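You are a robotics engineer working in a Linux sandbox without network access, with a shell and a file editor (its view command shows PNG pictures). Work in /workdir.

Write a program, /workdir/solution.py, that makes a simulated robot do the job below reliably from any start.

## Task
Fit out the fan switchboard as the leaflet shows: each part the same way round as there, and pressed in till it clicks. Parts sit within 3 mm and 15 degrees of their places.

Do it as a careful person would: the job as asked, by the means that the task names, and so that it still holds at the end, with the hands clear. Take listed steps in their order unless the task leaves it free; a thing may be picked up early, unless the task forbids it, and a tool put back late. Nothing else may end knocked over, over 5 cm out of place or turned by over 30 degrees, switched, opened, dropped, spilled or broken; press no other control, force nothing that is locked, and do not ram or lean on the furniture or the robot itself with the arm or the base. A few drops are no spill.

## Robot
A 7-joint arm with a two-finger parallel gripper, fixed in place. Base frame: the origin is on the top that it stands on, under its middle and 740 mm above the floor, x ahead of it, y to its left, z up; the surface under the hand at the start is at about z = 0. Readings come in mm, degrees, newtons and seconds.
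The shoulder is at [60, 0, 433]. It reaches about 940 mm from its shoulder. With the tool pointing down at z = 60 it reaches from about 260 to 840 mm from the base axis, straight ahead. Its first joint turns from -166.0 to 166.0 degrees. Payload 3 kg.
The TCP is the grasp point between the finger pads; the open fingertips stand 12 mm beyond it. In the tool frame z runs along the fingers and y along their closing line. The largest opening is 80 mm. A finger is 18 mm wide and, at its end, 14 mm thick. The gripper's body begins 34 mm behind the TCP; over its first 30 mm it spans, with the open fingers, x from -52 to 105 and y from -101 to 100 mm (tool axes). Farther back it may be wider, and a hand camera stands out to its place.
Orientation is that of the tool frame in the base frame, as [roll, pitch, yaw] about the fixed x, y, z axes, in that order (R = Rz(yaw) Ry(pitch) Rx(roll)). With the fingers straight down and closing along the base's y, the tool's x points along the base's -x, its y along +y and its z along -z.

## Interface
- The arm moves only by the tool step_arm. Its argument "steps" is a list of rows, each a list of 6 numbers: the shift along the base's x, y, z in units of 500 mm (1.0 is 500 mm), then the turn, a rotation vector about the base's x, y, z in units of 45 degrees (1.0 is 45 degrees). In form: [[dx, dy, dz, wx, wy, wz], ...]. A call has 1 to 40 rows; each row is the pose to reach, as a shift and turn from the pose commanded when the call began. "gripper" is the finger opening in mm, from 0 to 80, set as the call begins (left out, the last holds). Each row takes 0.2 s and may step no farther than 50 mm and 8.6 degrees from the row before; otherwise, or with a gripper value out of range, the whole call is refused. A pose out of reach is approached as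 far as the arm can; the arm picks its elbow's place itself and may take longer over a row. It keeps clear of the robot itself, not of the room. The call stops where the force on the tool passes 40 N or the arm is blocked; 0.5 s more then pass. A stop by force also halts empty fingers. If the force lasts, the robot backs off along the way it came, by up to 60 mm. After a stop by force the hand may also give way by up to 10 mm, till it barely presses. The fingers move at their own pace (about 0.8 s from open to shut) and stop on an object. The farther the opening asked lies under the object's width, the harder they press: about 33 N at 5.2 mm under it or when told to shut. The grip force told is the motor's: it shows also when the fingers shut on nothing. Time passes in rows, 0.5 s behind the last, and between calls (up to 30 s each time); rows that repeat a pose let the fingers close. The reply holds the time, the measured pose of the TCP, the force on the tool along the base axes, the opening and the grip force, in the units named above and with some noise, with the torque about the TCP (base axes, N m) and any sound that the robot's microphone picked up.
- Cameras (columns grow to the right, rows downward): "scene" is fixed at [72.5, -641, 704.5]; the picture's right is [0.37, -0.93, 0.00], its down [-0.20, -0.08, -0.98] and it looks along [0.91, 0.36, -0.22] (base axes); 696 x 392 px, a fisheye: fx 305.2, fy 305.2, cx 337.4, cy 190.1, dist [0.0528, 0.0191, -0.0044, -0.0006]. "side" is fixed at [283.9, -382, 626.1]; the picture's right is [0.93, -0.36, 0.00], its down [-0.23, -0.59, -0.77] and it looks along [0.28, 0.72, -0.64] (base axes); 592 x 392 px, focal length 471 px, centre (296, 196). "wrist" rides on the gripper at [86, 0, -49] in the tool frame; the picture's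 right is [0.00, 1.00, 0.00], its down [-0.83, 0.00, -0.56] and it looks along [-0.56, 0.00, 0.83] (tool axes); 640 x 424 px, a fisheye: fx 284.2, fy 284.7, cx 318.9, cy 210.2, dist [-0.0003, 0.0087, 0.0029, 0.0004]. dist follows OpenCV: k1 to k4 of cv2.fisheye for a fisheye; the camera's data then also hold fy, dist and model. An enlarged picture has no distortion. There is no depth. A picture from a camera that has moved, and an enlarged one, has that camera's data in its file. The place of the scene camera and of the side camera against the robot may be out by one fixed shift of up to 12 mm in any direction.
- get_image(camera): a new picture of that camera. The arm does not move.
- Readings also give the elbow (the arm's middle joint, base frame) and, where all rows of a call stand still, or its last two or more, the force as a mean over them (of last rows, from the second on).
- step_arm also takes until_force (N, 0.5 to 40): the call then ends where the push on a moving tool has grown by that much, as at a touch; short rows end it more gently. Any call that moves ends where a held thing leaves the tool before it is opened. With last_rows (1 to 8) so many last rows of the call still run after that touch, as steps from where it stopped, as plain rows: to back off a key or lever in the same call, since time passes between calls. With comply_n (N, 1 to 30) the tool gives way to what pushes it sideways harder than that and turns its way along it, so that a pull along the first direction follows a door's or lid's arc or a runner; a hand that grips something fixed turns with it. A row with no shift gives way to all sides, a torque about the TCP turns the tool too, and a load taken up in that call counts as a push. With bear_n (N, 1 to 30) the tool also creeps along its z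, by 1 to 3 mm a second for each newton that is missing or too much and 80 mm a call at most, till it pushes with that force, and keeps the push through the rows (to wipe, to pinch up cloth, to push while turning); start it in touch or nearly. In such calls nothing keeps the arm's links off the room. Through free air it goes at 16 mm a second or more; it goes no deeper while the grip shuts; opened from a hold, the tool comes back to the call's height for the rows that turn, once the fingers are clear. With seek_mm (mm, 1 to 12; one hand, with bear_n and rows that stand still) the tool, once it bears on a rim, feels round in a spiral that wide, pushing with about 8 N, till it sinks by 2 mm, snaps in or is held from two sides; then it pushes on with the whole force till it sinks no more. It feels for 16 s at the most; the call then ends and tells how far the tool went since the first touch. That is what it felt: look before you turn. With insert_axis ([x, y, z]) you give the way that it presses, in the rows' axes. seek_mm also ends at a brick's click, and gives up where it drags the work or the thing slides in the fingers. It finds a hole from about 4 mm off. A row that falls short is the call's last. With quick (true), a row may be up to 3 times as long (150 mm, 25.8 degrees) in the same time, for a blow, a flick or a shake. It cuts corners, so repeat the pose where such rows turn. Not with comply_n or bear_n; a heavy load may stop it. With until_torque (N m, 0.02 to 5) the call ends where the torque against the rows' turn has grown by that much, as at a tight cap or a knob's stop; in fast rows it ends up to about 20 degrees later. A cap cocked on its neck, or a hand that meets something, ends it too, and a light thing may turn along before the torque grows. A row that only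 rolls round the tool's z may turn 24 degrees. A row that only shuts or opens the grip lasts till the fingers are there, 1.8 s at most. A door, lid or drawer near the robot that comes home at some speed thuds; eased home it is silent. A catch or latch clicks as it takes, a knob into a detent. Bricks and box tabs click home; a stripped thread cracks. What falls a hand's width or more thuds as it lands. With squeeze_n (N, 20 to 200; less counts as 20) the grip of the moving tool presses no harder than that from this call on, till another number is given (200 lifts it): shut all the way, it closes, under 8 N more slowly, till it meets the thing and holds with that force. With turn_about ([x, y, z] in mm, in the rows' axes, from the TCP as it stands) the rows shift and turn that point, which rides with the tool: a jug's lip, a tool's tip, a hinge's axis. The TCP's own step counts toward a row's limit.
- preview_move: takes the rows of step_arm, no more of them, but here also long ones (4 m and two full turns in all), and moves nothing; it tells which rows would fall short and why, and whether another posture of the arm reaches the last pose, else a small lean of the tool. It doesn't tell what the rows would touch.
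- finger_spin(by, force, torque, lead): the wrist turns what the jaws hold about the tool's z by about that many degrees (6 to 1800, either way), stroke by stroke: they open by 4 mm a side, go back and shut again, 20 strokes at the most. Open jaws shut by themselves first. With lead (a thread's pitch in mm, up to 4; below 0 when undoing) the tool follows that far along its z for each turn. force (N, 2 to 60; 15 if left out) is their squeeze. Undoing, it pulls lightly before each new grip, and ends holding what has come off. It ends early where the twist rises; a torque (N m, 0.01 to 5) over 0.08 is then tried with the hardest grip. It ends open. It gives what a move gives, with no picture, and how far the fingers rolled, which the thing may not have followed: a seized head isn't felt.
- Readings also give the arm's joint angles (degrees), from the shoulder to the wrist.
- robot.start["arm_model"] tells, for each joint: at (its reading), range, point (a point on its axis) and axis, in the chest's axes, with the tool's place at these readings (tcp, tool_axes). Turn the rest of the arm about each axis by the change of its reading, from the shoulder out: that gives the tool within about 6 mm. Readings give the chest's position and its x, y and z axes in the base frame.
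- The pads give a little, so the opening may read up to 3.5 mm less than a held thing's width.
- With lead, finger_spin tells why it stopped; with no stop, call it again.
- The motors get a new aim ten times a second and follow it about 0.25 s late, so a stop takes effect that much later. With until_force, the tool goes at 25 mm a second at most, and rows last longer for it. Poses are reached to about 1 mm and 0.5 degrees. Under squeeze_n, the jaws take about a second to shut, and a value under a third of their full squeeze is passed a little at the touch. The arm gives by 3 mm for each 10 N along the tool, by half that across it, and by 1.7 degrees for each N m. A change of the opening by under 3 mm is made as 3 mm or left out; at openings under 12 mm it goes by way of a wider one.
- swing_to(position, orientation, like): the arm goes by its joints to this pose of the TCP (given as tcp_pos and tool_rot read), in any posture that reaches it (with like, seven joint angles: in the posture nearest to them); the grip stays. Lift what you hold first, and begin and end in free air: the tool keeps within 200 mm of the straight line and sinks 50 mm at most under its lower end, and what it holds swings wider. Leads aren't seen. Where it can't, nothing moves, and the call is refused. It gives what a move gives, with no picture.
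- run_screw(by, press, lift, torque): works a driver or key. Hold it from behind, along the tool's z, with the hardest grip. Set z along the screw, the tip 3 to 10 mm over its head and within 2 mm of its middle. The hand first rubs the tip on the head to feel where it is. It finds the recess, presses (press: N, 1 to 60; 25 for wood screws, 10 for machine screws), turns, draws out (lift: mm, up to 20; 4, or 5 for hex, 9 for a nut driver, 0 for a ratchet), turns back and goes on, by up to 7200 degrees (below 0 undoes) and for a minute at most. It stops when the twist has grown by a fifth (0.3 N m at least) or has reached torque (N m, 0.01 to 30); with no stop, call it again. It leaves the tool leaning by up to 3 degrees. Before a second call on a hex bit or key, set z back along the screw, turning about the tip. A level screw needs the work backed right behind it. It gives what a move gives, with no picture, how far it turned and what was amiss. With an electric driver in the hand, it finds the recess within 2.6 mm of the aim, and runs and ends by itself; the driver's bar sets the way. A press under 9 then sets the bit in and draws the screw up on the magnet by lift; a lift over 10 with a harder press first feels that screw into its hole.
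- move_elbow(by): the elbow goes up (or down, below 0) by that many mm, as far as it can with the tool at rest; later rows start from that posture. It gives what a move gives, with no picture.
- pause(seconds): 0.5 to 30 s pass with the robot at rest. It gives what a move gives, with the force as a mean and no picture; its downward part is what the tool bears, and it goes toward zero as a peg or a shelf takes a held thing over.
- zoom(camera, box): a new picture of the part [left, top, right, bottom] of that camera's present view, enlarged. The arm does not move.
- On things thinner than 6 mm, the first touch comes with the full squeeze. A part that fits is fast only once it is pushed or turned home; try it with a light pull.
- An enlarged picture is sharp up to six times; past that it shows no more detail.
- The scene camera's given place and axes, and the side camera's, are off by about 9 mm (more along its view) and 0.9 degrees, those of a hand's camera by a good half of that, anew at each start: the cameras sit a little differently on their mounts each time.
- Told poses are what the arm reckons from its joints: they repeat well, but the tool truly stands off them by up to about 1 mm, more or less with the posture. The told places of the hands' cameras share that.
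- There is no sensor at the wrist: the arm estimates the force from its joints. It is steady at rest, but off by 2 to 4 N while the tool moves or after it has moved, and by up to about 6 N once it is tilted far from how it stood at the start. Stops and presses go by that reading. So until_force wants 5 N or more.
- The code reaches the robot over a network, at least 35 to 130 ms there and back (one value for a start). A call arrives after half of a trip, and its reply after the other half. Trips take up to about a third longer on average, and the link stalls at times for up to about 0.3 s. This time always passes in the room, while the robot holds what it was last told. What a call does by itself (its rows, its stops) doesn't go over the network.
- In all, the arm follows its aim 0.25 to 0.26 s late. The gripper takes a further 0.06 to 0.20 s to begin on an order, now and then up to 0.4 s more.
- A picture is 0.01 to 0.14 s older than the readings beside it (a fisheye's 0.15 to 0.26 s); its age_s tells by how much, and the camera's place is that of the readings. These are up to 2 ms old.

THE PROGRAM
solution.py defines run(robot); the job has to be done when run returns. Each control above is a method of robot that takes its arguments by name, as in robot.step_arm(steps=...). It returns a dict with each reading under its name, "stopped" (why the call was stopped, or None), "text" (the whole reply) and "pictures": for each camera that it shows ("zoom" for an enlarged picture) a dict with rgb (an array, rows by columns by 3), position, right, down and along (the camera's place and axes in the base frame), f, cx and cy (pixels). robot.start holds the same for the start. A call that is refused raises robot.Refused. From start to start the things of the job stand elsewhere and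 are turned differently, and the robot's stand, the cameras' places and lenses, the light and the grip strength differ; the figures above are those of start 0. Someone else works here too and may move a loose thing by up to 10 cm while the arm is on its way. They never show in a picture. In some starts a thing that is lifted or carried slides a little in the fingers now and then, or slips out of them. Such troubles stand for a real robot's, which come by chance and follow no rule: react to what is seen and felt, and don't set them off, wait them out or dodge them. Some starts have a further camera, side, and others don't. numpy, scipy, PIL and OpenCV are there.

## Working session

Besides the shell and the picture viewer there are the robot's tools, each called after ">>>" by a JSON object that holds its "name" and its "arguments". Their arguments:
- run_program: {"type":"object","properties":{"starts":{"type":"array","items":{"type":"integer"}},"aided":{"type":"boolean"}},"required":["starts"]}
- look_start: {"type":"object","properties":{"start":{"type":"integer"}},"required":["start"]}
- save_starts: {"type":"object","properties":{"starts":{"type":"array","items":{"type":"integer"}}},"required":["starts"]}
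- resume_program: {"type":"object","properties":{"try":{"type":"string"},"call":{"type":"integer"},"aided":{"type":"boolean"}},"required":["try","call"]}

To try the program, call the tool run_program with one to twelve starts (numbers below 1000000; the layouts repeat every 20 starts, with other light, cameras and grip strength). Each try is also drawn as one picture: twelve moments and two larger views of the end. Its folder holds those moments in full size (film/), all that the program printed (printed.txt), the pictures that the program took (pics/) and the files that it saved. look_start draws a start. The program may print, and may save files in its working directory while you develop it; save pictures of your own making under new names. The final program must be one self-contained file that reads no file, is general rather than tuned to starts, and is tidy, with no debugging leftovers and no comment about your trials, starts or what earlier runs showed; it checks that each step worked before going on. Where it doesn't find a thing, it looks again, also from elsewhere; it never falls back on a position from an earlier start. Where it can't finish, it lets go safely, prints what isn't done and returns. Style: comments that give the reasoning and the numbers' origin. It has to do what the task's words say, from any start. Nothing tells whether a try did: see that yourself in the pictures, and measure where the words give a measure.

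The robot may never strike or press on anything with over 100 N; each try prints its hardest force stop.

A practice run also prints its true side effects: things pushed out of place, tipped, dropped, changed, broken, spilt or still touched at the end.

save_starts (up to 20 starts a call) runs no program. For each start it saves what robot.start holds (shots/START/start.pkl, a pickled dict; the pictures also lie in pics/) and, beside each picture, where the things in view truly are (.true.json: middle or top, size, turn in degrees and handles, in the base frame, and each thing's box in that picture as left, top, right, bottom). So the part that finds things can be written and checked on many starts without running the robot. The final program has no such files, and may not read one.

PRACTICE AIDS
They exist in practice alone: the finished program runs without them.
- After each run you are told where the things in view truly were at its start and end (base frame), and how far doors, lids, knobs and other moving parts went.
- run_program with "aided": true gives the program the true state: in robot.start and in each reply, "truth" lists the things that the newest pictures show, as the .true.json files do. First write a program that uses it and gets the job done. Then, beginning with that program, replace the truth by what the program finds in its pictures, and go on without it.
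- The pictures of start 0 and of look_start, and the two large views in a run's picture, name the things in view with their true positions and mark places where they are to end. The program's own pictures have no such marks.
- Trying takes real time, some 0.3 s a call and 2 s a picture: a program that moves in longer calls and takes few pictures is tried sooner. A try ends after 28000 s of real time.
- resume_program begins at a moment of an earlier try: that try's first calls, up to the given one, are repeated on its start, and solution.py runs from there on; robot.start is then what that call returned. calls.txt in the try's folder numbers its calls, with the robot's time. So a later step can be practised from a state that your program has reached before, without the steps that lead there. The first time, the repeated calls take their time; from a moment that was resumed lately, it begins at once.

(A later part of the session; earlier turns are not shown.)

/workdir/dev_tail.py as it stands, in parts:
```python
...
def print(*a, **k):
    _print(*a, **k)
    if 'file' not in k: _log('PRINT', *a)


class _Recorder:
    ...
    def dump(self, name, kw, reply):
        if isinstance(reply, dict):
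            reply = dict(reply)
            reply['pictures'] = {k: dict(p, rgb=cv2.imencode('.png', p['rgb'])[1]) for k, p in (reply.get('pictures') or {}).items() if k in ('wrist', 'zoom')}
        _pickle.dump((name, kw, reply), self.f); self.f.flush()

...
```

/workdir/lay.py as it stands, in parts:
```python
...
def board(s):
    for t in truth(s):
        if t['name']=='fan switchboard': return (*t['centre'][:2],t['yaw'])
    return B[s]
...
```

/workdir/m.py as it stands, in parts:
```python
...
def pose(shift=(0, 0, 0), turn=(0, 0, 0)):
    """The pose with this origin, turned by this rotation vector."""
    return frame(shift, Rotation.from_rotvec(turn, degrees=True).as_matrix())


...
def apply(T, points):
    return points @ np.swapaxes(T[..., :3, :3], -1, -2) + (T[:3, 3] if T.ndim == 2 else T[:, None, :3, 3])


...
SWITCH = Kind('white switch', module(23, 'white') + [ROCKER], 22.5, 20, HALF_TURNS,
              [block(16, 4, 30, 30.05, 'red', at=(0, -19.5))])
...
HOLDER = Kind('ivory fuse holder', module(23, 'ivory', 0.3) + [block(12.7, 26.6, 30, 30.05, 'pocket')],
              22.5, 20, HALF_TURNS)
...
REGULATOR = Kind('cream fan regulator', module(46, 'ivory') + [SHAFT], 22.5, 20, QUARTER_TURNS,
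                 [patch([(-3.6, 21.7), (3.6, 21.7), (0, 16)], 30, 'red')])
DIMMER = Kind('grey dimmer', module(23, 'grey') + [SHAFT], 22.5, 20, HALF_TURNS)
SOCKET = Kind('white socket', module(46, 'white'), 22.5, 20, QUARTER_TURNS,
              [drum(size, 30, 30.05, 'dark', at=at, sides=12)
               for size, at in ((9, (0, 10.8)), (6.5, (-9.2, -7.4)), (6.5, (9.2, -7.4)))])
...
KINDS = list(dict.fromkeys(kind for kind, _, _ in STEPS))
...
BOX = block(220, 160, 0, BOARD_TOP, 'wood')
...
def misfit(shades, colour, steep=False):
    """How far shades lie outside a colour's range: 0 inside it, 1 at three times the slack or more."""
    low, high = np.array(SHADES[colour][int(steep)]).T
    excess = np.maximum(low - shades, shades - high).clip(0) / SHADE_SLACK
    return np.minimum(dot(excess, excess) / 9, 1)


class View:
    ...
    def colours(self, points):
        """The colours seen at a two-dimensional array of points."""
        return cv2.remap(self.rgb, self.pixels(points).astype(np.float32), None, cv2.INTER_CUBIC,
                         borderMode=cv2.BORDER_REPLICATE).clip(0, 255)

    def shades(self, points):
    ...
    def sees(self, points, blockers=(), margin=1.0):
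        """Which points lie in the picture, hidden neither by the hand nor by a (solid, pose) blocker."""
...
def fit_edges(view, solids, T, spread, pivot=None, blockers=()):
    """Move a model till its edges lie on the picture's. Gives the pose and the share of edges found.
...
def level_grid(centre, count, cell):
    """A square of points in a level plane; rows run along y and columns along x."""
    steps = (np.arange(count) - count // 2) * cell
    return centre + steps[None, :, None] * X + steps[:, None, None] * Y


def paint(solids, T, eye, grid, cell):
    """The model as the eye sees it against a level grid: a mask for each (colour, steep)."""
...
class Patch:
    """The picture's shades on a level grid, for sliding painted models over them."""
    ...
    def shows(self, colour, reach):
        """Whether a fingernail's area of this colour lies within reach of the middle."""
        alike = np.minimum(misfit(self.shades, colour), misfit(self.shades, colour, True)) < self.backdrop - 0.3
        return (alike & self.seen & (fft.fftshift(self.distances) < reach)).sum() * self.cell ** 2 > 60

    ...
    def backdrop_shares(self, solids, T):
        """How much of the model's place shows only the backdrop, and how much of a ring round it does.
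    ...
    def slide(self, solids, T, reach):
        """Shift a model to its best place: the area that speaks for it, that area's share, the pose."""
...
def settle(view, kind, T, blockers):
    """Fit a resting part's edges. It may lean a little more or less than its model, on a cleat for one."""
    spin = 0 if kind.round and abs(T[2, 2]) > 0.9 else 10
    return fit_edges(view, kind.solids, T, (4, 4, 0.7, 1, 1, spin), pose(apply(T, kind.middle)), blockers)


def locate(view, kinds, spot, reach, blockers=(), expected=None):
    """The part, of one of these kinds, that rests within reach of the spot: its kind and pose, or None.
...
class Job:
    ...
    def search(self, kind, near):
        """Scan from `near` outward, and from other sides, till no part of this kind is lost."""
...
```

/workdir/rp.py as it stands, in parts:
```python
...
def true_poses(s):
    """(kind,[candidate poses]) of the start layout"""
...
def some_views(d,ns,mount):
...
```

```bash
cd /workdir; cat src/s7_job.py
```

```text
# ---------------------------------------------------------------- the job

# Pictures of these spots, in the board's frame, cover the job's share of the bench.
SEARCH_SPOTS = np.array([(110, -170, 0), (330, -130, 0), (330, 120, 0), (110, 130, 0),
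                         (-110, 130, 0), (-340, 130, 0), (-340, -140, 0), (-110, -170, 0)])
LOOKOUT = 400, 320  # reach and height that have the hand over the leaflet's top and the elbow over the base
PUSH = 30           # the most that the arm can bear down with; a push fit needs up to 25
MOVE_LIMIT = 8      # a part needs five moves at worst: two shifts, two quarter turns and the fitting
SETBACK_LIMIT = 8   # in one step, before it is given up


class Job:
    def __init__(self, robot):
        self.arm, self.bench = Arm(robot), Bench()
        self.load = None  # the piece in the fingers, and its hold

    # ------------------------------------------------------------ getting about

    def travel(self, goal, then=(), **options):
        """Go to the goal by a free route, if the robot can also go on from there through `then`."""
        arm, bench = self.arm, self.bench
        piece, hold = self.load or (None, None)
        points = apply(hold.held, piece.kind.corners) if piece else None
        opening = max(arm.opening, options.get('gripper', 0))
        space = Space(bench, piece)
        # The pose counts as a mishap till it is reached, so that the next plan prefers another one.
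        bench.mishaps.append([goal, *then][-1])
        for attempt in range(2):
            ways = space.routes(arm.tool, goal, opening, points)
            for way in ways[attempt:attempt + 1]:
                cramped = bench.board is None or space.cramped(postures(way)[2]).any()
                if arm.follow(way, goal, then, cramped, **options):
                    bench.mishaps.pop()
                    return True
        return False

    def face(self, spot, distance, side=None):
        """Aim the camera at a spot from this distance; if a side is given, looking about that way.

        With the fingers straight down the camera looks 34 degrees off the vertical, clear of the lamps' glare.
        """
        space = Space(self.bench)
        sides = np.arange(0, 360, 15)
        tools = np.array([pose(turn=way * Z) @ STRAIGHT_DOWN for way in sides])
        aim = apply(self.arm.camera, distance * Z)
        tools[:, :3, 3] = spot - tools[:, :3, :3] @ aim
        sight = apply(tools, aim + np.linspace(0.25, 1, 20)[:, None] * (self.arm.camera[:3, 3] - aim))
        _, cost, links = postures(tools)
        cost += 5 * (headroom(space.wide, sight) < 0) + 1.5 * space.cramped(links)
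        cost[(hand_room(space.wide, tools, FULL_OPENING) < 20) | (link_room(space.wide, links) < 0)] = np.inf
        if side is None:
            cost += [abs(polar(tool)[5] - polar(self.arm.tool)[5]) / 200 + abs(polar(tool)[5]) / 200 for tool in tools]
        else:
            cost += (wrap(sides - side) / 30) ** 2
        return any(self.travel(tools[k], gripper=FULL_OPENING) for k in np.argsort(cost)[:4] if np.isfinite(cost[k]))

    # ------------------------------------------------------------ finding things

    def find_board(self):
        """Look round from above everything till the board is in view.

        The walls are not known yet, so the hand draws in and turns on the spot. If that fails,
        it moves on for the next attempt, but only toward what looked most like the board.
        """
        arm = self.arm
        arm.unhook()
        around = min(polar(arm.tool)[0], MAST_SIDE)
        likeliest = 0, around
        for roll in (0, -55, -110, 55, 110):
            if not self.travel(from_polar((around, *LOOKOUT, 0, 0, roll)), gripper=FULL_OPENING):
                continue
            for guess in board_guesses(arm.look()):
                view = arm.look(apply(guess, BOARD_TOP * Z), 180)
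                board, support = fit_board(view, guess)
                if support > 0.75:
                    return view, pose((*board[:2, 3], 0), bearing(board[:3, 0]) * Z)
                likeliest = max(likeliest, (support, bearing(guess[:3, 3] - SHOULDER)))
        self.travel(from_polar((around + np.clip(likeliest[1] - around, -25, 25), *LOOKOUT, 0, 0, 0)))
        raise Setback('the board is nowhere to be seen')

    def survey(self):
        """Find the board and the leaflet, calibrate the camera and look the whole bench over."""
        arm, bench = self.arm, self.bench
        view, board = self.find_board()
        bench.wall_in(board)
        views, top = [view], apply(board, BOARD_TOP * Z)
        facing, leaflet = bearing(board[:3, 1]), None
        for side in (facing, facing + 40, facing - 40):
            if self.face(apply(board, 100 * Y), 500, side):
                views.append(arm.look(top, 170))
                board, arm.mount = calibrate(views, board, arm.mount)
                leaflet = find_leaflet(arm.look(), board)
                if leaflet is not None:
                    break
        if leaflet is None:
            raise Setback('the leaflet is nowhere to be seen')
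        bench.furnish(board, leaflet)
        for side in (facing - 90, facing, facing + 90):
            if self.face(top, 230, side):
                views.append(arm.look(top, 150))
                board, arm.mount = calibrate(views, board, arm.mount)
        bench.furnish(board, leaflet)
        for spot in apply(board, SEARCH_SPOTS):
            self.scan(spot, thorough=False)

    def scan(self, spot, side=None, thorough=True):
        spot = spot * (1, 1, 0)
        if self.face(spot, 380, side):
            self.bench.scan(self.arm.look(spot, 170), spot, thorough)

    def search(self, kind, near):
        """Scan from `near` outward, and from other sides, till no part of this kind is lost."""
        bench = self.bench
        spots = [near, bench.board[:3, 3], *apply(bench.board, SEARCH_SPOTS)]
        views = [(norm((spot - near)[:2]) / 120 + rank, spot, turn)
                 for spot in spots for rank, turn in enumerate((None, 70, -70, 180))]
        # Likeliest of all, it has been taken for a part of another kind.
        views += [(0.5, piece.middle, None) for piece in bench.doubtful()]
        for _, spot, turn in sorted(views, key=lambda view: view[0]):
            if kind in bench.lost():
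                self.scan(spot, turn and bearing(spot - SHOULDER) + turn)

    def confirm(self, piece):
        """Look at the piece from close by and note what it is and how it lies. Tells whether its marks were read."""
        bench, expected = self.bench, piece.pose
        view = self.arm.look(piece.middle, 60)
        blockers = bench.furniture() + bench.blockers(piece.middle, piece)
        T, support = settle(view, piece.kind, expected, blockers)
        found = None if piece.perched else locate(
            view, bench.wanted(), piece.middle * (1, 1, 0), 25, blockers, None if piece.setbacks else piece.kind)
        if not found and support < 0.85:
            fallen = bench.fallen(view, piece.kind, piece.middle, 25, piece)
            found = None if fallen is None else (piece.kind, fallen)
        # Its edges alone must do where it sticks in its seat, or where glare washes out its colours.
        if not found and support < 0.75:
            bench.forget(piece)
            raise Setback(f'the {piece.kind.name} is not where it was')
        kind, T = found or (piece.kind, T)
        if kind is not piece.kind:
            piece.kind, piece.pose = kind, T
            raise Setback(f'the part in view is the {kind.name}')
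        piece.pose = kind.twin(T, expected)
        if kind.round:
            piece.pose = read_ends(view, kind, piece.pose)
        marked = read_marks(view, kind, piece.pose)
        if marked is not None:
            piece.pose = marked
        return marked is not None

    # ------------------------------------------------------------ handling

    def approach(self, piece, plan):
        """Hover over the piece for the best move that `plan` offers, till a look confirms that move."""
        seen = read = False
        for _ in range(6):
            moves = plan()
            if not moves:
                break
            near = [move for move in moves if move.cost < moves[0].cost + 1 and self.hovers(move.hold)]
            if near and seen:
                if near[0].purpose == 'fit' and not read:
                    self.bench.mishaps.append(near[0].hold.tool)
                    raise Setback(f'the marks on the {piece.kind.name} cannot be read')
                return [move for move in moves if move.hold is near[0].hold]
            holds = list(dict.fromkeys(move.hold for move in moves))[:3]
            seen = any(self.travel(raised(hold.tool, HOVER), [hold.tool], gripper=hold.opening) for hold in holds)
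            if seen:
                # If this look fails, the next one is to come from another side.
                self.bench.mishaps.append(raised(self.arm.tool, -HOVER))
                read = self.confirm(piece)
                self.bench.mishaps.pop()
        return []

    def hovers(self, hold):
        shift, turn = difference(self.arm.tool, raised(hold.tool, HOVER))
        return norm(shift) < 15 and norm(turn) < 16

    def take(self, piece, hold):
        arm = self.arm
        self.bench.mishaps.append(hold.tool)
        arm.move([raised(hold.tool, HOVER)], gripper=hold.opening)
        if arm.feel(hold.tool) > 3:
            raise Setback('the fingers met something on the way down')
        arm.wait(gripper=0)
        # The fingers centre the part between them; along the pads it sits as the hand happened to stop.
        miss = inverse(arm.tool) @ hold.tool
        hold.held = pose(miss[:3, 3] * (1, 0, 1), turn_of(miss) * Y) @ hold.held
        hold.width = np.clip(arm.opening + 1, hold.swivelled, hold.width)
        self.load = piece, hold
        if not self.gripping():
            self.release(hold.opening)
            raise Setback(f'the fingers did not close on the {piece.kind.name} as planned')
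        arm.move([raised(arm.tool, 20)], step=10)
        self.check_grip()
        self.bench.mishaps.pop()

    def gripping(self):
        """The pads give, so the opening reads up to 3.5 under the part's width."""
        return self.load is not None and -7 < self.arm.opening - self.load[1].width < 2.5

    def check_grip(self):
        if not self.gripping():
            raise Slip(f'the {self.load[0].kind.name} is not in the fingers as planned')

    def carry(self, goals, height):
        """Bring the load to this height over the first of the goals that can be reached; gives that goal."""
        _, hold = self.load
        for goal in goals[:6]:
            tool = goal @ inverse(hold.held)
            if self.travel(raised(tool, height), [tool]):
                self.check_grip()
                return goal
        raise Setback('there is no way to carry the part on')

    def release(self, opening):
        arm = self.arm
        arm.wait(3, gripper=min(opening, FULL_OPENING))
        self.load = None
        arm.move([raised(arm.tool, HOVER)], step=15)

    def put_down(self, goals):
        piece, hold = self.load
        goal = self.carry(goals, 35)
        left = self.arm.feel(raised(goal @ inverse(hold.held), 0.5))
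        self.check_grip()
        # The part may have slid down between the pads, or righted itself there if it was perched.
        if left > (20 if piece.perched else 12):
            raise Setback('something is in the way on the table')
        # Once let go, it settles on the nearest of its flat sides.
        piece.pose = piece.kind.settled(goal)
        self.release(hold.width + TIGHT_PLAY + 2)

    def line_up(self, goal):
        """From one picture of the held part and the board: the tool's pose that would have the part home.

        Errors of the camera and the arm shift both alike, so they drop out.
        """
        arm, bench = self.arm, self.bench
        piece, hold = self.load
        kind = piece.kind
        view = arm.look(apply(arm.tool @ hold.held, kind.middle), 75)
        # Between the pads it can slide along them and turn about the closing line, but little else.
        # One picture tells depth poorly, so the hold as taken counts unless the edges speak against it.
        fits = [fit_edges(view, kind.solids, arm.tool @ hold.held, spread, arm.tool @ pose(PAD_MIDDLE * Z))
                for spread in ((1, 1, 2.5, 0.7, 2, 0.7), (4, 1, 8, 1, 15, 1))]
        T, support = fits[0] if fits[0][1] > fits[1][1] - 0.08 else fits[1]
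        if support < 0.55:
            raise Setback(f'the {kind.name} is not seen in the fingers')
        marked = read_marks(view, kind, T)
        hold.held = inverse(arm.tool) @ (T if marked is None else marked)
        home = self.seat_in(view, goal, [(solid, T) for solid in kind.solids]) @ inverse(hold.held)
        if norm(difference(arm.tool, home)[1]) > 15:
            raise Setback(f'the {kind.name} has turned in the fingers')
        return home

    def seat_in(self, view, seat, blockers):
        """Where this view has the seat, going by the board's rim, its empty holes and the parts already fitted."""
        bench = self.bench
        solids = BOARD_LINES + [solid.shifted(STEPS[step][1]) for step, piece in bench.fitted.items()
                                for solid in piece.kind.solids[0 if piece.kind.round else 1:]]
        # The board has a millimetre or two of play between its cleats.
        board, support = fit_edges(view, solids, bench.board, (3, 3, 1.5, 0.2, 0.2, 1),
                                   frame(seat[:3, 3], bench.board[:3, :3]), blockers)
        return board @ inverse(bench.board) @ seat if support > 0.5 else seat

    def press_in(self, home):
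        """Push the part down till it clicks. Tells whether it went in; if not, it is still held over the rim."""
        arm = self.arm
        piece, hold = self.load
        arm.clicked = False
        arm.feel(home)
        self.check_grip()
        if not arm.clicked:
            # A small spiral finds the hole if the part has landed on its rim.
            arm.wait(10, bear_n=PUSH, seek_mm=3)
            arm.ease()
        for regrip in (False, True):
            height = arm.tool[2, 3] - home[2, 3]
            if arm.clicked or height > piece.kind.depth - 2.5:
                break
            if regrip:
                # The fingers may hold it askew, or have slid down onto the seat: take it anew, higher up.
                arm.wait(3, gripper=hold.width + TIGHT_PLAY)
                arm.move([raised(home, max(height, 0) + 3)])
                arm.wait(gripper=0)
            if not arm.clicked:
                arm.wait(10, bear_n=PUSH)
                arm.ease()
        return arm.clicked or arm.tool[2, 3] - home[2, 3] < 1

    def fit(self, goals, step):
        arm, bench = self.arm, self.bench
        piece, hold = self.load
        kind = piece.kind
        for _ in range(3):
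            # 25 over its seat's rim the part clears everything that is already fitted.
            goal = self.carry(goals, kind.depth + 25)
            home = self.line_up(goal)
            arm.move([raised(home, kind.depth + 5)], step=10)
            if self.press_in(home):
                break
            arm.move([raised(home, kind.depth + 25)], step=10)
        else:
            raise Setback(f'the {kind.name} does not go in')
        piece.pose = goal
        self.release(hold.width + TIGHT_PLAY + 1)
        self.verify(piece, goal)
        bench.forget(piece)
        bench.fitted[step] = piece

    def verify(self, piece, goal):
        """See that the part, now let go, sits down on its seat and the right way round."""
        arm, bench, kind = self.arm, self.bench, piece.kind
        view = arm.look(piece.middle, 75)
        seat = self.seat_in(view, goal, [(solid, goal) for solid in kind.solids])
        blockers = [(BOX, seat @ inverse(goal) @ bench.board)] + bench.blockers(piece.middle, piece)
        T, support = fit_edges(view, kind.solids, seat, (0.5, 0.5, 8, 1, 1, 1), seat, blockers)
        if support < 0.6:
            if not arm.clicked:
                bench.forget(piece)
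                raise Setback(f'the {kind.name} is not seen in its seat')
            T = seat
        marked = read_marks(view, kind, T)
        T = T if marked is None else marked
        shift, turn = difference(seat, T)
        # The task allows 3 mm and 15 degrees; a part that has not clicked stands about 2 mm proud.
        if norm(shift) > (2.7 if arm.clicked else 1.4) or norm(turn) > 12:
            piece.pose = goal @ inverse(seat) @ T
            raise Setback(f'the {kind.name} does not sit right')

    def advance(self, piece, step):
        """Make one move for the piece: stand it up, shift it or fit it, or else clear a neighbour away."""
        bench = self.bench
        seat = bench.board @ pose(STEPS[step][1])
        moves = self.approach(piece, lambda: Planner(bench, piece).moves(seat))
        if not moves:
            piece, moves = self.approach_neighbour(piece)
        self.take(piece, moves[0].hold)
        goals = [move.goal for move in moves]
        if moves[0].purpose == 'fit':
            self.fit(goals, step)
        else:
            self.put_down(goals)
            piece.shifts += moves[0].purpose == 'shift'

    def approach_neighbour(self, piece):
        """The nearest loose part within the hand's span of this one that can be shifted, and the moves for that."""
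        bench = self.bench
        for other in sorted(bench.loose, key=lambda other: norm(other.middle - piece.middle))[1:]:
            if norm(other.middle - piece.middle) < 140:
                moves = self.approach(other, lambda: Planner(bench, other, piece.middle).shifts())
                if moves:
                    return other, moves
        raise Setback(f'the {piece.kind.name} cannot be got at')

    def recover(self):
        """After a setback: put down what is still held, free the fingers and rise."""
        arm, bench = self.arm, self.bench
        arm.wait(4)
        arm.ease()
        if self.load:
            piece, hold = self.load
            if arm.opening > 6:
                try:
                    arm.move([raised(arm.tool, 25)], step=10)
                    planner = Planner(bench, piece)
                    moves = planner.best_goals('shift', hold, *planner.table_goals(-piece.pose[2, :3]))
                    return self.put_down([move.goal for move in moves[:5]] + [piece.pose])
                except Setback:
                    arm.feel(raised(arm.tool, -arm.tool[2, 3]))
                    arm.wait(3, gripper=min(arm.opening + PLAY, FULL_OPENING))
            bench.forget(piece)
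            self.load = None
        arm.step(between(arm.tool, raised(arm.tool, HOVER), 15))

    def next_piece(self, kind):
        """One that has fallen on the board must go first; else the least troublesome and the furthest along."""
        return min((piece for piece in self.bench.loose if piece.kind is kind), default=None, key=lambda piece: (
            not piece.perched, piece.setbacks, not piece.upright, piece.shifts == 0, norm(piece.middle - SHOULDER)))

    def complete(self, step):
        """Work on one step till its part is fitted, looking again after each setback."""
        kind, near, piece, setbacks = STEPS[step][0], self.bench.board[:3, 3], None, 0
        while setbacks < SETBACK_LIMIT:
            try:
                if setbacks:
                    self.recover()
                    self.scan(near)
                self.search(kind, near)
                for _ in range(MOVE_LIMIT):
                    piece = self.next_piece(kind)
                    if piece is None:
                        print(f'Step {step + 1}: no {kind.name} is to be seen.')
                        return
                    self.advance(piece, step)
                    piece.setbacks = 0
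                    if step in self.bench.fitted:
                        return
                raise Setback(f'the {kind.name} gets no nearer to its seat')
            except Setback as trouble:
                print(f'Step {step + 1}: {trouble}.')
                near = self.arm.tool[:3, 3]
                # Slips come by chance, so they are less of a reason to give up.
                setbacks += 0.25 if isinstance(trouble, Slip) else 1
                if piece:
                    piece.setbacks += 1
        self.retire()

    def assemble(self):
        """The leaflet's steps in their order, then once more those that were given up while the bench was fuller."""
        for step, (_, _, base) in 2 * list(enumerate(STEPS)):
            if step not in self.bench.fitted and (base is None or base in self.bench.fitted):
                self.complete(step)

    def retire(self):
        """Let go of whatever is still held and take the hand well clear."""
        with contextlib.suppress(Setback):
            if self.load:
                self.recover()
            self.travel(from_polar((polar(self.arm.tool)[0], *LOOKOUT, 0, 0, 0)), gripper=FULL_OPENING)


def run(robot):
    job = Job(robot)
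    try:
        for _ in range(3):
            try:
                job.survey()
            except Setback as trouble:
                print(f'Survey: {trouble}.')
            else:
                job.assemble()
                break
    finally:
        job.retire()
        left = [kind.name for step, (kind, _, _) in enumerate(STEPS) if step not in job.bench.fitted]
        print(f'Not fitted: {", ".join(left)}.' if left else 'All parts are fitted.')
```

```bash
cd /workdir; cat src/s5_bench.py
```

```text
# ---------------------------------------------------------------- the bench

def skin(solids, spacing):
    """Points that cover the solids' surfaces, corners included."""
    points = []
    for face in (face for solid in solids for face in solid.faces):
        for a, b in zip(face[1:], face[2:]):
            count = int(2 * max(norm(a - face[0]), norm(b - face[0])) / spacing) + 1
            shares = np.array([(i, j) for i in range(count + 1) for j in range(count + 1 - i)]) / count
            points.append(face[0] + shares @ np.array([a - face[0], b - face[0]]))
    points = np.vstack(points)
    thinned = np.unique(np.floor(points / spacing), axis=0, return_index=True)[1]
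    return np.vstack([points[thinned]] + [solid.corners for solid in solids])


FINGER_SKIN = skin(hand_solids(0)[1:2], 6)
BODY_SKIN = np.vstack([skin(HAND_BODY[:3], 10), skin(HAND_BODY[3:], 25)])
LINK_SKIN = 65 * unit([p for p in itertools.product((-1, 0, 1), (-1, 0, 1), (-1, 0)) if any(p)])
# The elbow's housing stands out by 120 mm, and it drifts aside by up to 50 in a short turn, 120 in a long one.
ELBOW_SKIN, ELBOW_SWEEP = (radius * heading(np.arange(0, 360, 30)) for radius in (170, 240))

HOVER = 45  # height over a hold from which the camera checks the part
WALL_HEIGHT = 2000
MAP_CELL, MAP_COUNT = 2, 1100
MAP_GRID = level_grid(np.zeros(3), MAP_COUNT, MAP_CELL).astype(np.float32)


def cells(points):
    index = (points[..., :2] / MAP_CELL + MAP_COUNT // 2 + 0.5).astype(int).clip(0, MAP_COUNT - 1)
    return index[..., 1], index[..., 0]


def stamp(relief, points):
    """Raise the relief under the points' hull to their top."""
    rows, columns = cells(points)
    window = relief[rows.min():rows.max() + 1, columns.min():columns.max() + 1]
    hull = cv2.convexHull(np.c_[columns - columns.min(), rows - rows.min()].astype(np.int32))
    np.maximum(window, cv2.fillConvexPoly(np.zeros_like(window), hull, float(points[:, 2].max())), out=window)


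def widened(relief, margin):
    size = 2 * round(margin / MAP_CELL) + 1
    return cv2.dilate(relief, cv2.getStructuringElement(cv2.MORPH_ELLIPSE, (size, size)))


def headroom(relief, points):
    return (points[..., 2] - relief[cells(points)]).min(-1)


def hand_room(relief, tools, openings):
    """The least height of the hand over the relief at each pose, less a margin of 3 for its body."""
    finger = FINGER_SKIN + np.reshape(openings, (-1, 1, 1)) / 2 * Y
    fingers = np.concatenate([finger, finger * (1, -1, 1)], 1)
    return np.minimum(headroom(relief, apply(tools, fingers)), headroom(relief, apply(tools, BODY_SKIN)) - 3)


def link_room(relief, links):
    points = (links[:, :, None] + LINK_SKIN).reshape(len(links), -1, 3)
    return np.minimum(headroom(relief, points), headroom(relief, links[:, -1:] + ELBOW_SKIN)) - 10


class Space:
    """Where the hand and the arm fit among the things on the bench, but for the piece that is handled."""

    def __init__(self, bench, without=None):
        self.bench, relief = bench, bench.relief(without)
        # Things stand within 2 mm of where they were seen, and a moving arm strays by up to 10.
        self.near, self.wide = widened(relief, 2), widened(relief, 11)

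    def cramped(self, links):
        """For each posture: whether a long turn could swing the elbow against a wall."""
        return headroom(self.wide, links[:, -1:] + ELBOW_SWEEP) < 0

    def rate(self, tools, openings):
        """The cost of working at each pose: its strain and more where it is tight; inf where it cannot be done."""
        openings, cost = np.broadcast_to(openings, len(tools)), np.full(len(tools), np.inf)
        fits = hand_room(self.near, tools, openings) > 1
        if fits.any():
            tools, openings = tools[fits], openings[fits]
            _, strain, links = postures(tools)
            # The hand comes from above and leaves that way.
            strain = np.maximum(strain, postures(raised(tools, HOVER))[1])
            strain += hand_room(self.wide, tools, openings) < 1
            strain += 1.5 * ((link_room(self.wide, links) < 0) | self.cramped(links))
            for T in self.bench.mishaps:
                strain += 2 * ((norm(tools[:, :3, 3] - T[:3, 3]) < 20) & (norm(turn_of(tools @ inverse(T))) < 14))
            cost[fits] = np.where(link_room(self.near, links) > 0, strain, np.inf)
        return cost

    def route_cost(self, tools, opening, load):
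        """A route keeps a wide margin all along, but where it leads out of or into a tight place."""
        _, strain, links = postures(tools)

        def free(relief, clearance):
            room = np.minimum(hand_room(relief, tools, opening), link_room(relief, links) + clearance)
            if load is not None:
                room = np.minimum(room, headroom(relief, apply(tools, load)))
            return (room > clearance) & np.isfinite(strain)

        roomy = free(self.wide, 12)
        if roomy.all():
            return strain.max()
        fits, inner = free(self.near, 1), np.flatnonzero(roomy)
        if not fits[fits.argmax():].all() or (len(inner) and not roomy[inner[0]:inner[-1]].all()):
            return np.inf
        return strain[fits].max() + 6 * (~roomy).sum() + 20 * (~fits).sum()

    def routes(self, start, goal, opening, load=None):
        """The two best free ways from start to a point above the goal: straight up, then across.

        `load` holds points of a carried part in the tool's frame. As any careful person would,
        the arm carries it low, and where it would do no harm if it fell.
        """
        a, b = polar(start), polar(goal)
        arc = np.radians(max(a[1], b[1]))  # mm for each degree of bearing
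        length, turn = norm((b - a)[:3] * (arc, 1, 1)), abs(b - a)[[0, 3, 4, 5]].sum()
        options = []
        for aside, outward in itertools.product([0] if load is None else [0, 90, -90, 180, -180], [0, 90, -90, 180]):
            bulge = np.hypot(aside, outward)
            shares = np.linspace(0, 1, int(max((length + bulge) / 30, turn / 8)) + 2)[:, None]
            way = a + (b - a) * shares + np.sin(np.pi * shares) * (aside / arc, outward, 0, 0, 0, 0)
            risk = 0 if load is None else self.bench.drop_risk(SHOULDER + heading(way[:, 0]) * way[:, 1:2])
            options += [(risk + bulge / 200 + lift / 60, min(a[2], b[2]) + lift, way)
                        for lift in (0, 15, 30, 45, 60, 80, 120, 170, 230, 300)]
        found = [(90, None)] * 2
        for cost, height, way in sorted(options, key=lambda option: option[0]):
            if cost < found[1][0]:
                tools = np.array([from_polar((*row[:2], max(row[2], height), *row[3:])) for row in way])
                found = sorted([*found, (cost + self.route_cost(tools, opening, load), tools)], key=lambda way: way[0])
        return [tools for _, tools in found[:2] if tools is not None]


class Piece:
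    """One part, and where it was last seen or put."""

    def __init__(self, kind, T):
        self.kind, self.pose = kind, T
        self.shifts = 0  # how often it was moved only to get a better hold of it
        self.setbacks = 0

    @property
    def corners(self):
        return apply(self.pose, self.kind.corners)

    @property
    def middle(self):
        return apply(self.pose, self.kind.middle)

    @property
    def upright(self):
        return self.pose[2, 2] > 0.97

    @property
    def perched(self):
        """Whether it rests on anything but the table alone."""
        return norm(apply(self.kind.settled(self.pose), self.kind.corners) - self.corners).max() > 4

    def covers(self, other):
        """Whether the other's middle lies in this piece or within 5 of it; the thinnest part would keep 8 away."""
        local = np.append(apply(inverse(self.pose), other.middle), 1)
        return any((solid.planes @ local).max() - solid.fillet < 5 for solid in self.kind.solids)


class Bench:
    """What is known of the table and of the things on it."""

    def __init__(self):
        self.board = self.leaflet = None
        self.loose, self.fitted = [], {}
        self.mishaps = []  # tool poses that could not be reached, or at which something went wrong
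        self.bare = np.zeros((MAP_COUNT, MAP_COUNT), bool)
        self.clutter = np.zeros(self.bare.shape, np.float32)
        # Till the leaflet is found, anything may be as tall as that.
        self.fixed = np.full(self.bare.shape, LEAFLET_HEIGHT, np.float32)

    def wall_in(self, board):
        """Beyond the job's share of the bench stand the walls, behind and to the left."""
        self.board = board
        x, y, _ = np.moveaxis((MAP_GRID - board[:3, 3]) @ board[:3, :3], -1, 0)
        self.fixed[(y > 390) | (x < -590)] = WALL_HEIGHT

    def furnish(self, board, leaflet):
        self.leaflet = leaflet
        x, y, _ = np.moveaxis((MAP_GRID - leaflet[:3, 3]) @ leaflet[:3, :3], -1, 0)
        # The margins cover the error of the leaflet's measured pose.
        wedge = ((y + 6) * LEAFLET_SLOPE).clip(0, LEAFLET_HEIGHT + 5) * (abs(x) < LEAFLET_WIDTH / 2 + 12)
        # To the right stands another job with a leaflet of its own.
        x, y, _ = np.moveaxis((MAP_GRID - board[:3, 3]) @ board[:3, :3], -1, 0)
        neighbour = np.maximum(120 * (x > 560), (LEAFLET_SLOPE * (y - 160)).clip(0, LEAFLET_HEIGHT) * (x > 470))
        self.fixed = np.maximum(wedge, neighbour).astype(np.float32)
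        self.wall_in(board)
        for solid, T in self.furniture():
            if solid is not LEAFLET:
                stamp(self.fixed, apply(T, solid.corners))

    def furniture(self):
        return ([(solid, self.board) for solid in (BOX, *CLEATS)] + [(LEAFLET, self.leaflet)]
                + [(solid, np.eye(4)) for solid in STAND])

    def pieces(self, without=None):
        return [piece for piece in (*self.loose, *self.fitted.values()) if piece is not without]

    def add(self, piece):
        """Two things cannot share a place: the newer look counts, unless it took a larger part's shadow for a knob."""
        rivals = [other for other in self.loose if piece.covers(other) or other.covers(piece)]
        if all(other.kind.radius < piece.kind.radius + 8 for other in rivals):
            self.loose = [other for other in self.loose if other not in rivals] + [piece]

    def forget(self, piece):
        self.loose = [other for other in self.loose if other is not piece]

    def wanted(self):
        return Counter(kind for step, (kind, _, _) in enumerate(STEPS) if step not in self.fitted)

    def lost(self):
        return self.wanted() - Counter(piece.kind for piece in self.loose)

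    def doubtful(self):
        """The pieces of a kind that is listed too often: one was mistaken, or has been moved and listed twice."""
        surplus = Counter(piece.kind for piece in self.loose) - self.wanted()
        return [piece for piece in self.loose if piece.kind in surplus]

    def blockers(self, near, without=None):
        """The other parts that may hide something near this spot, each solid with its pose."""
        return [(solid, piece.pose) for piece in self.pieces(without) if norm(piece.middle - near) < 130
                for solid in piece.kind.solids]

    def relief(self, without=None):
        """A map of heights."""
        relief = np.maximum(self.fixed, self.clutter)
        for piece in self.pieces(without):
            for solid in piece.kind.solids:
                stamp(relief, apply(piece.pose, solid.corners))
        return relief

    def drop_risk(self, way):
        """The cost of carrying a part over these points: 1 for each 100 mm over the furniture, and more
        near the wide holes, through which a narrow part would fall into the hollow board for good."""
        risk = 1.0 * (self.fixed[cells(way)] > 0)
        for step, (kind, place, _) in enumerate(STEPS):
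            if kind in (REGULATOR, SOCKET) and step not in self.fitted:
                risk += 6 * (1 - norm((way - apply(self.board, np.array(place)))[:, :2]) / 80).clip(0)
        return norm(np.diff(way, axis=0)) @ risk[1:] / 100

    def fallen(self, view, kind, spot, reach, without=None):
        """The pose of a part of this kind that lies or leans near the spot; None if there is none."""
        scenery = [(piece.kind.solids + piece.kind.marks, piece.pose) for piece in self.pieces(without)
                   if norm(piece.middle - spot) < reach + 80]
        T = locate_fallen(view, kind, spot, reach, self.furniture() + self.blockers(spot, without), scenery)
        # What seems to float in the air is one of the leaflet's drawings, seen beyond the board.
        if T is None or headroom(widened(self.relief(without), 8), apply(T, kind.corners)) > 18:
            return None
        # One picture tells depth poorly, but nothing lies under the table.
        sight = view.eye - apply(T, kind.middle)
        T = pose(sight / sight[2] * max(0, -apply(T, kind.corners)[:, 2].min())) @ T
        return T if Piece(kind, T).perched else kind.settled(T)

    def seek_lost(self, view, spot, reach):
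        """A lost part that lies or leans near the spot; None if there is none."""
        for kind in self.lost():
            T = self.fallen(view, kind, spot, reach)
            if T is not None:
                return Piece(kind, T)
        return None

    def scan(self, view, spot, thorough):
        """Bring the loose parts, the bare table and the clutter round the spot up to date.

        A thorough scan also seeks lost parts on the board, and leaning on other things.
        """
        furniture, doubtful = self.furniture(), self.doubtful()
        for piece in self.loose:
            blockers = furniture + self.blockers(piece.middle, piece)
            if view.sees(piece.corners, blockers).mean() > 0.9 and piece.middle[2] < BOARD_TOP:
                gone, _ = Patch(view, piece.middle, 1.25, blockers).backdrop_shares(piece.kind.solids, piece.pose)
                if gone > 0.5 or (piece in doubtful and norm(piece.middle - spot) < 100):
                    self.forget(piece)

        grid = level_grid(spot * (1, 1, 0) + 8 * Z, 240, MAP_CELL)
        known = [(solid, piece.pose) for piece in self.pieces() for solid in piece.kind.solids[:2]]
        seen = view.sees(grid, furniture + known, 4)
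        shades = view.shades(grid)
        table = seen & (misfit(shades, 'table') < 0.5)
        odd = ndimage.binary_opening(seen & ~table, np.ones((4, 4)))
        x, y, _ = np.moveaxis(apply(inverse(self.board), grid), -1, 0)
        todo = odd & (x > -560) & (x < 480) & (y > -365) & (y < 360)
        puzzles = [(apply(self.board, (BOARD_TOP + 18) * Z), 120)] if norm(spot - self.board[:3, 3]) < 220 else []
        while todo.any():
            thickness = ndimage.distance_transform_edt(np.pad(todo, 1))[1:-1, 1:-1] * MAP_CELL
            if thickness.max() < 6:
                break
            seed = grid[np.unravel_index(thickness.argmax(), thickness.shape)] * (1, 1, 0)
            found = locate(view, self.wanted(), seed, 22, furniture + self.blockers(seed))
            if found:
                piece = Piece(*found)
                if thorough and piece.kind not in self.lost():
                    # All of that kind are accounted for, so this is likelier a lost part that looks like it.
                    piece = self.seek_lost(view, piece.middle, 15) or piece
                self.add(piece)
                todo &= view.sees(grid, [(solid, piece.pose) for solid in piece.kind.solids[:2]], 5)
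            else:
                puzzles.append((seed + 20 * Z, 25))
            todo &= norm((grid - seed)[..., :2]) > (6 if found else thickness.max() + 12)
        for middle, reach in puzzles if thorough else ():
            piece = self.seek_lost(view, middle, reach)
            if piece:
                self.loose.append(piece)

        # What is not recognised counts as tall as the tallest part, but for the red scrap tray of 24 mm.
        red = ndimage.binary_dilation(misfit(shades, 'red', True) < 0.5, iterations=6)
        self.bare[cells(grid[table])], self.clutter[cells(grid[table])] = True, 0
        self.bare[cells(grid[odd])], self.clutter[cells(grid[odd])] = False, np.where(red, 25, 46)[odd]
        # What the pictures showed of a known part is no clutter, and the table goes on under it.
        for piece in self.loose:
            around = level_grid(piece.middle, 60, MAP_CELL)
            around = around[norm(around - piece.middle) < piece.kind.radius + 22]
            self.bare[cells(around)], self.clutter[cells(around)] = True, 0

    def free_spots(self, piece, avoid=None, count=10):
        """Places on the table to put the piece down for a while, with a cost for each: roomy, near, easy to reach."""
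        free = ndimage.binary_closing(self.bare[::4, ::4], iterations=2)
        free &= widened(self.relief(piece), 4)[::4, ::4] == 0
        room, points = ndimage.distance_transform_edt(free) * 4 * MAP_CELL, MAP_GRID[::4, ::4].astype(float)
        from_walls = ndimage.distance_transform_edt(self.fixed[::4, ::4] < WALL_HEIGHT) * 4 * MAP_CELL
        reach = norm((points - SHOULDER)[..., :2])
        cost = (((110 - room).clip(0) / 40) ** 2 + ((260 - from_walls).clip(0) / 80) ** 2
                + ((abs(reach - 510) - 60).clip(0) / 90) ** 2
                + norm(points - piece.middle) / 400 + norm(points - self.board[:3, 3]) / 600)
        cost[room < piece.kind.radius + 25] = np.inf
        if avoid is not None:
            cost[norm(points - avoid) < 170] = np.inf
        spots = []
        while len(spots) < count and np.isfinite(cost.min()):
            best = np.unravel_index(cost.argmin(), cost.shape)
            spots.append((points[best], cost[best]))
            cost[norm(points - points[best]) < 60] = np.inf
        return spots
```

```bash
cd /workdir; cat > e36.py <<'E'
from rp import *
mount=pose((10,-1.7,-4.7),(-0.1,-0.7,0.2))
V=some_views('025_start9',[36,41,71],mount)
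for k,c in true_poses(9):
    if k is REGULATOR: print(c[0]); cands=c
for n,v in V.items():
    T=cands[0]
    spot=apply(T,REGULATOR.middle)*(1,1,0)
    area=Patch(v,spot+12*Z,1.25)
    print(n,'table',v.table,'seen',area.seen.mean(),'shows',area.shows('ivory',30+REGULATOR.radius))
    for T in cands:
        masks=paint(REGULATOR.solids,T,v.eye,area.grid,area.cell)
        for key,mk in masks.items():
            mk=ndimage.binary_erosion(mk,iterations=1)
            if mk.sum(): print('  ',key,mk.sum(),np.median(area.shades[mk],0),np.median(v.colours(area.grid)[mk],0),np.median(misfit(area.shades[mk],*key)))
        s=area.slide(REGULATOR.solids,T,8); print('  slide',s[0],s[1], settle(v,REGULATOR,s[2],[])[1], area.backdrop_shares(REGULATOR.solids,s[2]))
    r=locate(v,KINDS,spot,30)
    print(' locate',r and (r[0].name,r[1][:3,3]))
E
python e36.py
```

```text
[[  0.02  -1.     0.   311.  ]
 [  1.     0.02   0.   264.  ]
 [  0.     0.     1.     0.  ]
 [  0.     0.     0.     1.  ]]
36 table [ 4.72 -0.13 -0.17] seen 0.6231689453125 shows True
   ('dark', np.True_) 332 [-1.52  0.12 -0.07] [26.22 26.69 20.12] 0.0828533466471735
   ('ivory', np.True_) 267 [-0.28  0.23 -0.17] [121.71 109.5   77.56] 0.001263582488108931
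   ('ivory', np.False_) 1351 [0.58 0.22 0.06] [254.48 251.03 223.44] 0.9623343469996831
   ('metal', np.True_) 39 [ 0.21  0.27 -0.09] [202.27 177.53 141.19] 0.0
   ('metal', np.False_) 16 [0.5  0.19 0.02] [238.95 233.79 206.83] 0.0
  slide 667.2346 0.17373073692725285 0.9844961240310077 (np.float64(0.023615635179153095), np.float64(0.5805277525022748))
 locate None
41 table [ 4.97 -0.12 -0.13] seen 0.98004150390625 shows True
   ('dark', np.True_) 60 [-1.46  0.16 -0.14] [29.28 27.8  19.75] 1.0
   ('ivory', np.True_) 68 [-0.38  0.19 -0.22] [107.08  98.33  67.62] 0.261772344914847
   ('ivory', np.False_) 1333 [0.65 0.16 0.03] [252.01 241.34 218.29] 1.0
   ('metal', np.True_) 11 [ 0.1   0.26 -0.12] [181.83 155.18 120.12] 0.0
   ('metal', np.False_) 14 [0.45 0.16 0.04] [230.88 221.9  201.77] 0.0
  slide -573.57465 -0.19525945135887632 0.9814814814814815 (np.float64(0.052659574468085106), np.float64(0.8843322818086226))
 locate None
71 table [ 4.93 -0.14 -0.14] seen 1.0 shows True
   ('dark', np.True_) 82 [-1.38  0.1  -0.08] [29.94 30.69 23.11] 0.24410362707625516
   ('ivory', np.True_) 80 [-0.29  0.21 -0.18] [117.6  105.93  75.6 ] 0.009593176031068889
   ('ivory', np.False_) 1322 [0.61 0.17 0.02] [249.76 237.85 212.07] 0.9750612222781812
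   ('metal', np.True_) 12 [ 0.11  0.26 -0.11] [181.31 156.31 121.63] 0.0
   ('metal', np.False_) 15 [0.54 0.18 0.02] [242.52 227.   206.44] 0.0
  slide -331.80273 -0.1111799789348822 0.9878048780487805 (np.float64(0.027296587926509186), np.float64(0.9864864864864865))
 locate None
```

```bash
cd /workdir; cat t_sh.py | head -50; echo ------; cat t2.py; ls runs | sed 's/_start.*//' | uniq -c | tr '\n' ' '; df -h . | tail -1; ls runs/022_start84 | head -8
```

```text
from rp import *; import geo,collections,pickle
D=collections.defaultdict(list)
def add(v,s,only=None):
    for k,c in true_poses(s):
        if only and k is not only: continue
        mid=apply(c[0],k.middle)
        if not v.sees(mid+np.array([[25,25,0],[-25,25,0],[25,-25,0],[-25,-25,0]]),[(BOX,B)]).all(): continue
        T,sup=max((fit_edges(v,k.solids,T,(4,4,1,.3,.3,0 if k.round else 4)) for T in c),key=lambda f:f[1])
        if sup<.6: print('low',s,k.name,round(sup,2)); continue
        g=level_grid(mid,200,.5); sh=v.shades(g); M=paint(k.solids+k.marks,T,v.eye,g,.5); al=np.zeros(g.shape[:2],np.uint8)
        for key,mk in M.items():
            al|=mk; e=cv2.erode(mk.astype(np.uint8),np.ones((5,5)))>0
            if e.sum()>30: D[key].append(np.percentile(sh[e],(20,50,80),axis=0))
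        ring=(cv2.dilate(al,np.ones((17,17)))>0)&~(cv2.dilate(al,np.ones((5,5)))>0)
        D['table',False].append(np.percentile(sh[ring],(10,50,90),axis=0))
import lay
for s,M in ((0,pose((4.4,2,.7),(.18,.29,-.41))),(3,pose((-2.94,3.22,5.75),(.37,-.27,-.48))),(4,pose((5.73,-.88,-16.4),(.19,-.05,-.2)))):
    x,y,a=lay.board(s); B=pose((x,y,0),a*Z)
    for n,v in views(f'009_start{s}',M).items():
        if 'model' not in v.picture: add(v,s)
for k in sorted(D):
    a=np.array(D[k]); print(k,len(a),' '.join(f"{'Lab'[j]}[{np.percentile(a[:,0,j],3):.2f} {np.percentile(a[:,1,j],10):.2f} {np.median(a[:,1,j]):.2f} {np.percentile(a[:,1,j],90):.2f} {np.percentile(a[:,2,j],97):.2f}]" for j in range(3)))
v=views('009_start0',pose((4.4,2,.7),(.18,.29,-.41)))
ims=[geo.grid(cv2.flip(v[n].colours(apply(pose((555,152.5,0),-134.94*Z),level_grid(np.array([0,0,z]),640,.5).reshape(-1,3)).reshape(640,640,3))[:,:,::-1].astype(np.uint8),0),2,20) for z in (12,) for n in (8,20,23,32)]
tile(ims,2,s=1)
------
from rp import *
import t_scan,re,sys
# re-run survey scans and all confirms of earlier tries with the present vision
for d in sorted(glob.glob(f'runs/{sys.argv[1]}*')):
    d=d[5:]; s=int(d.split('start')[1])
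    L=open(f'runs/{d}/log.txt').read(); ns=[int(x) for x in re.findall(r'scan (\d+)',L.split('survey')[0])]
    b,mount=state(d,ns[-1]); b.loose=[]; b.bare[:]=False; b.clutter=np.zeros(b.bare.shape,np.float32)
    for n,v in views(d,mount,set(ns)).items(): b.scan(v,v.eye-v.pose[:3,2]*v.eye[2]/v.pose[2,2],False)
    print(d,len(b.loose),[x for x in t_scan.check(b,s) if 'as' not in x or x.split(' as ')[0] not in x.split(' as ')[1]])
      8 017       2 018       4 019      10 020      12 021      12 022       3 023      10 025       1 026       1 027       1 028       6 031 /dev/vda        252G  7.3G   74G   9% /
calls.pkl
calls.txt
ck_0054.z
ck_0072.z
ck_0086.z
ck_0106.z
ck_0124.z
ck_0148.z
```

```bash
cd /workdir; cat > e37.py <<'E'
from rp import *; import re,sys,lay
out=[]
for d in sorted(sum((glob.glob(f'runs/{r}_*') for r in sys.argv[1].split(',')),[])):
    d=d[5:]; s=int(d.split('start')[1])
    try: L=open(f'runs/{d}/log.txt').read()
    except: continue
    ns=[int(x) for x in re.findall(r'scan (\d+)',L.split('survey')[0])]
    g=re.search(r'mount \[([^\]]*)\] \[([^\]]*)\]',L)
    if not ns or not g: continue
    mount=pose([float(x) for x in g[1].split()],[float(x) for x in g[2].split()])
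    x,y,a=lay.board(s%20); B=pose((x,y,0),a*Z)
    for n,v in some_views(d,ns,mount).items():
        for k,c in true_poses(s):
            if k not in (SWITCH,SOCKET,REGULATOR,HOLDER,DIMMER): continue
            mid=apply(c[0],k.middle)
            if not v.sees(mid+np.array([[25,25,0],[-25,25,0],[25,-25,0],[-25,-25,0]]),[(BOX,B)]).all(): continue
            T,sup=max((fit_edges(v,k.solids,T,(4,4,1,.3,.3,4)) for T in c),key=lambda f:f[1])
            if sup<.8: continue
            gr=level_grid(mid,120,1.); col=v.colours(gr); M=paint(k.solids+k.marks,T,v.eye,gr,1.); al=np.any(list(M.values()),0).astype(np.uint8)
            ring=(cv2.dilate(al,np.ones((31,31)))>0)&~(cv2.dilate(al,np.ones((9,9)))>0)&v.sees(gr)
            for key,mk in M.items():
                e=cv2.erode(mk.astype(np.uint8),np.ones((3,3)))>0
                if e.sum()>40 and key[0] in('white','ivory','grey') and not key[1]:
                    out.append((s,n,key[0],np.median(col[e],0),np.median(col[ring],0),v.table))
pickle.dump(out,open(sys.argv[2],'wb')); print(len(out))
E
python e37.py 020,021,031 v/c1.pkl & python e37.py 022,025,017,019 v/c2.pkl; wait
```

```text
Traceback (most recent call last):
  File "/workdir/e37.py", line 12, in <module>
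    for n,v in some_views(d,ns,mount).items():
               ~~~~~~~~~~^^^^^^^^^^^^
  File "/workdir/rp.py", line 86, in some_views
    p=list(decoded(r)['pictures'].values())[0]; p['position']=apply(toolof(last),cam[:3,3]); V[n]=View(p,toolof(last),last['width'],mount)
      ~~~~~~~~~~~~~~~~~~~~~~~~~~~~~~~~~~~~~^^^
IndexError: list index out of range
Traceback (most recent call last):
  File "/workdir/e37.py", line 12, in <module>
    for n,v in some_views(d,ns,mount).items():
               ~~~~~~~~~~^^^^^^^^^^^^
  File "/workdir/rp.py", line 86, in some_views
    p=list(decoded(r)['pictures'].values())[0]; p['position']=apply(toolof(last),cam[:3,3]); V[n]=View(p,toolof(last),last['width'],mount)
      ~~~~~~~~~~~~~~~~~~~~~~~~~~~~~~~~~~~~~^^^
IndexError: list index out of range
```

```bash
cd /workdir; grep -n "scan" runs/025_start9/log.txt | head -4; sed -n 80,140p dev_tail.py | cut -c1-220
```

```text
4:   scan 41 [250. 160.] + ['white socket [234. 183.  14.] up1.0', 'grey dimmer [260.  99.  11.] up0.1'] - []
5:   scan 41 [123. -24.] + [] - []
7:   scan 47 [ 300. -201.] + ['blue regulator knob [442. -98.   8.] up1.0', 'black dimmer knob [ 235. -125.    8.] up1.0'] - []
9:   scan 53 [462. -52.] + ['green fuse carrier [625.  96.   8.] up-0.0'] - []
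_wrap(Job, 'survey', None, lambda j, r, s: _log('survey', _R.n, _pp(j.bench.board), 'mount', _dd(np.eye(4), j.arm.mount), len(j.bench.loose), 'parts', 'leaflet', _pp(j.bench.leaflet @ pose((0, 96.5, 0)))))
_wrap(Job, 'scan', lambda j, *a, **k: list(j.bench.loose), lambda j, r, s, spot, *a, **k: _log('   scan', _R.n, spot[:2].round(), '+', [f'{p.kind.name} {p.middle.round()} up{p.pose[2,2]:.1f}' for p in j.bench.loose if p 
_wrap(Job, 'confirm', lambda j, p: p.pose, lambda j, r, s, p: _log('   confirm', _R.n, _dd(s, p.pose), _sup[-3:]))
_wrap(Job, 'take', None, lambda j, r, s, p, h: _log('   take', _R.n, polar(h.tool).round(), f'w {h.width:.1f} reads {j.arm.opening} cost {h.cost:.1f}'))
_wrap(Job, 'put_down', None, lambda j, r, s, *a: _log('   put', _R.n, polar(j.arm.tool).round()))
_wrap(Job, 'seat_in', None, lambda j, r, s, v, seat, *a: _log('      seat', _dd(seat, r), _sup[-1:]))
_wrap(Job, 'line_up', lambda j, *a: j.arm.tool @ j.load[1].held, lambda j, r, s, *a: _log('   line_up', _R.n, 'in hand', _dd(s, j.arm.tool @ j.load[1].held), _sup[-3:-1], 'home', _dd(j.arm.tool, r)))
_wrap(Job, 'press_in', None, lambda j, r, s, home, *a: _log('   press', _R.n, r, _dd(home, j.arm.tool), 'F', j.arm.reading['wrist_force']))
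_df = difference; _last = [None]
def difference(a, b):
    _last[0] = r = _df(a, b); return r
_wrap(Job, 'verify', None, lambda j, r, s, *a: _log('   verify', _R.n, *_last[0], _sup[-2:], 'clicked' if j.arm.clicked else 'NOCLICK'))
for _n in ('approach', 'carry', 'fit', 'recover', 'release', 'travel'): _wrap(Job, _n)


def run(robot):
    global _R, _logf
    t = _time.process_time(); _logf = open('log.txt', 'w')
    if 'wrist' not in (robot.start.get('pictures') or {}):
        robot.start['pictures'] = robot.get_image(camera='wrist')['pictures']
        S = _pickle.loads(_zlib.decompress(open(open('/workdir/resume.txt').read().strip(), 'rb').read()))
        Job.survey = lambda j: _restore(j, S)
        robot.start['pictures']['wrist']['position'] = apply(frame(robot.start['tcp_pos'], Rotation.from_euler('xyz', robot.start['tool_rot'], degrees=True).as_matrix()), S['camera'][:3, 3])
    _R = _Recorder(robot)
    try:
        _run(_R)
    except Exception:
        _log(_tb.format_exc()); _print(_tb.format_exc()[-300:])
    print('calls', _R.n, 'cpu', round(_time.process_time() - t))


# ---- test of the recovery: let go of the part over the board
_DROPS = float(open('/workdir/drops.txt').read()) if _os.path.exists('/workdir/drops.txt') else 0
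_J = [None, False, None, {}]
def _fit_before(j, goals, step):
    if _J[2] is None: _J[2] = np.random.default_rng(int(abs(j.bench.board[0, 3]) * 1000))
    _J[0] = j; _J[1] = step not in _J[3] and _J[2].random() < _DROPS; _J[3][step] = 1
_wrap(Job, 'fit', _fit_before)
_wrap(Job, 'press_in', lambda j, *a: _J.__setitem__(1, False))
_st = Arm.step
def _step(self, poses, **options):
    j, armed, rng, _ = _J
    if armed and j.load:
        local = [apply(inverse(j.bench.board) @ T @ j.load[1].held, j.load[0].kind.middle) for T in poses]
        over = [k for k, p in enumerate(local) if abs(p[0]) < 135 and abs(p[1]) < 105 and (k == 0 or norm(p - local[k - 1]) > 1)]
        if over and rng.random() < 0.5:
            k = rng.choice(over); _J[1] = False
            _st(self, poses[:k + 1])
            _log('   INJECT', _R.n, j.load[0].kind.name, local[k])
            _st(self, [raised(pose(rng.normal(0, 5, 3)) @ poses[min(k + 1, len(poses) - 1)], 8)] * 2, gripper=self.opening + 8)
            _st(self, [raised(self.tool, 10)] * 3)
            return 'TEST left the tool'
    return _st(self, poses, **options)
Arm.step = _step
_rc = Job.recover
def _recover(j):
    if j.load and j.arm.opening > j.load[1].width + 3:
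        j.arm.move([raised(j.arm.tool, 30)]); j.arm.wait(gripper=0)
    return _rc(j)
Job.recover = _recover
_wrap(Bench, 'fallen', None, lambda b, r, s, v, kind, spot, reach, *a: _log('      fallen', _R.n, kind.name, reach, None if r is None else _pp(inverse(b.board) @ r)))
```

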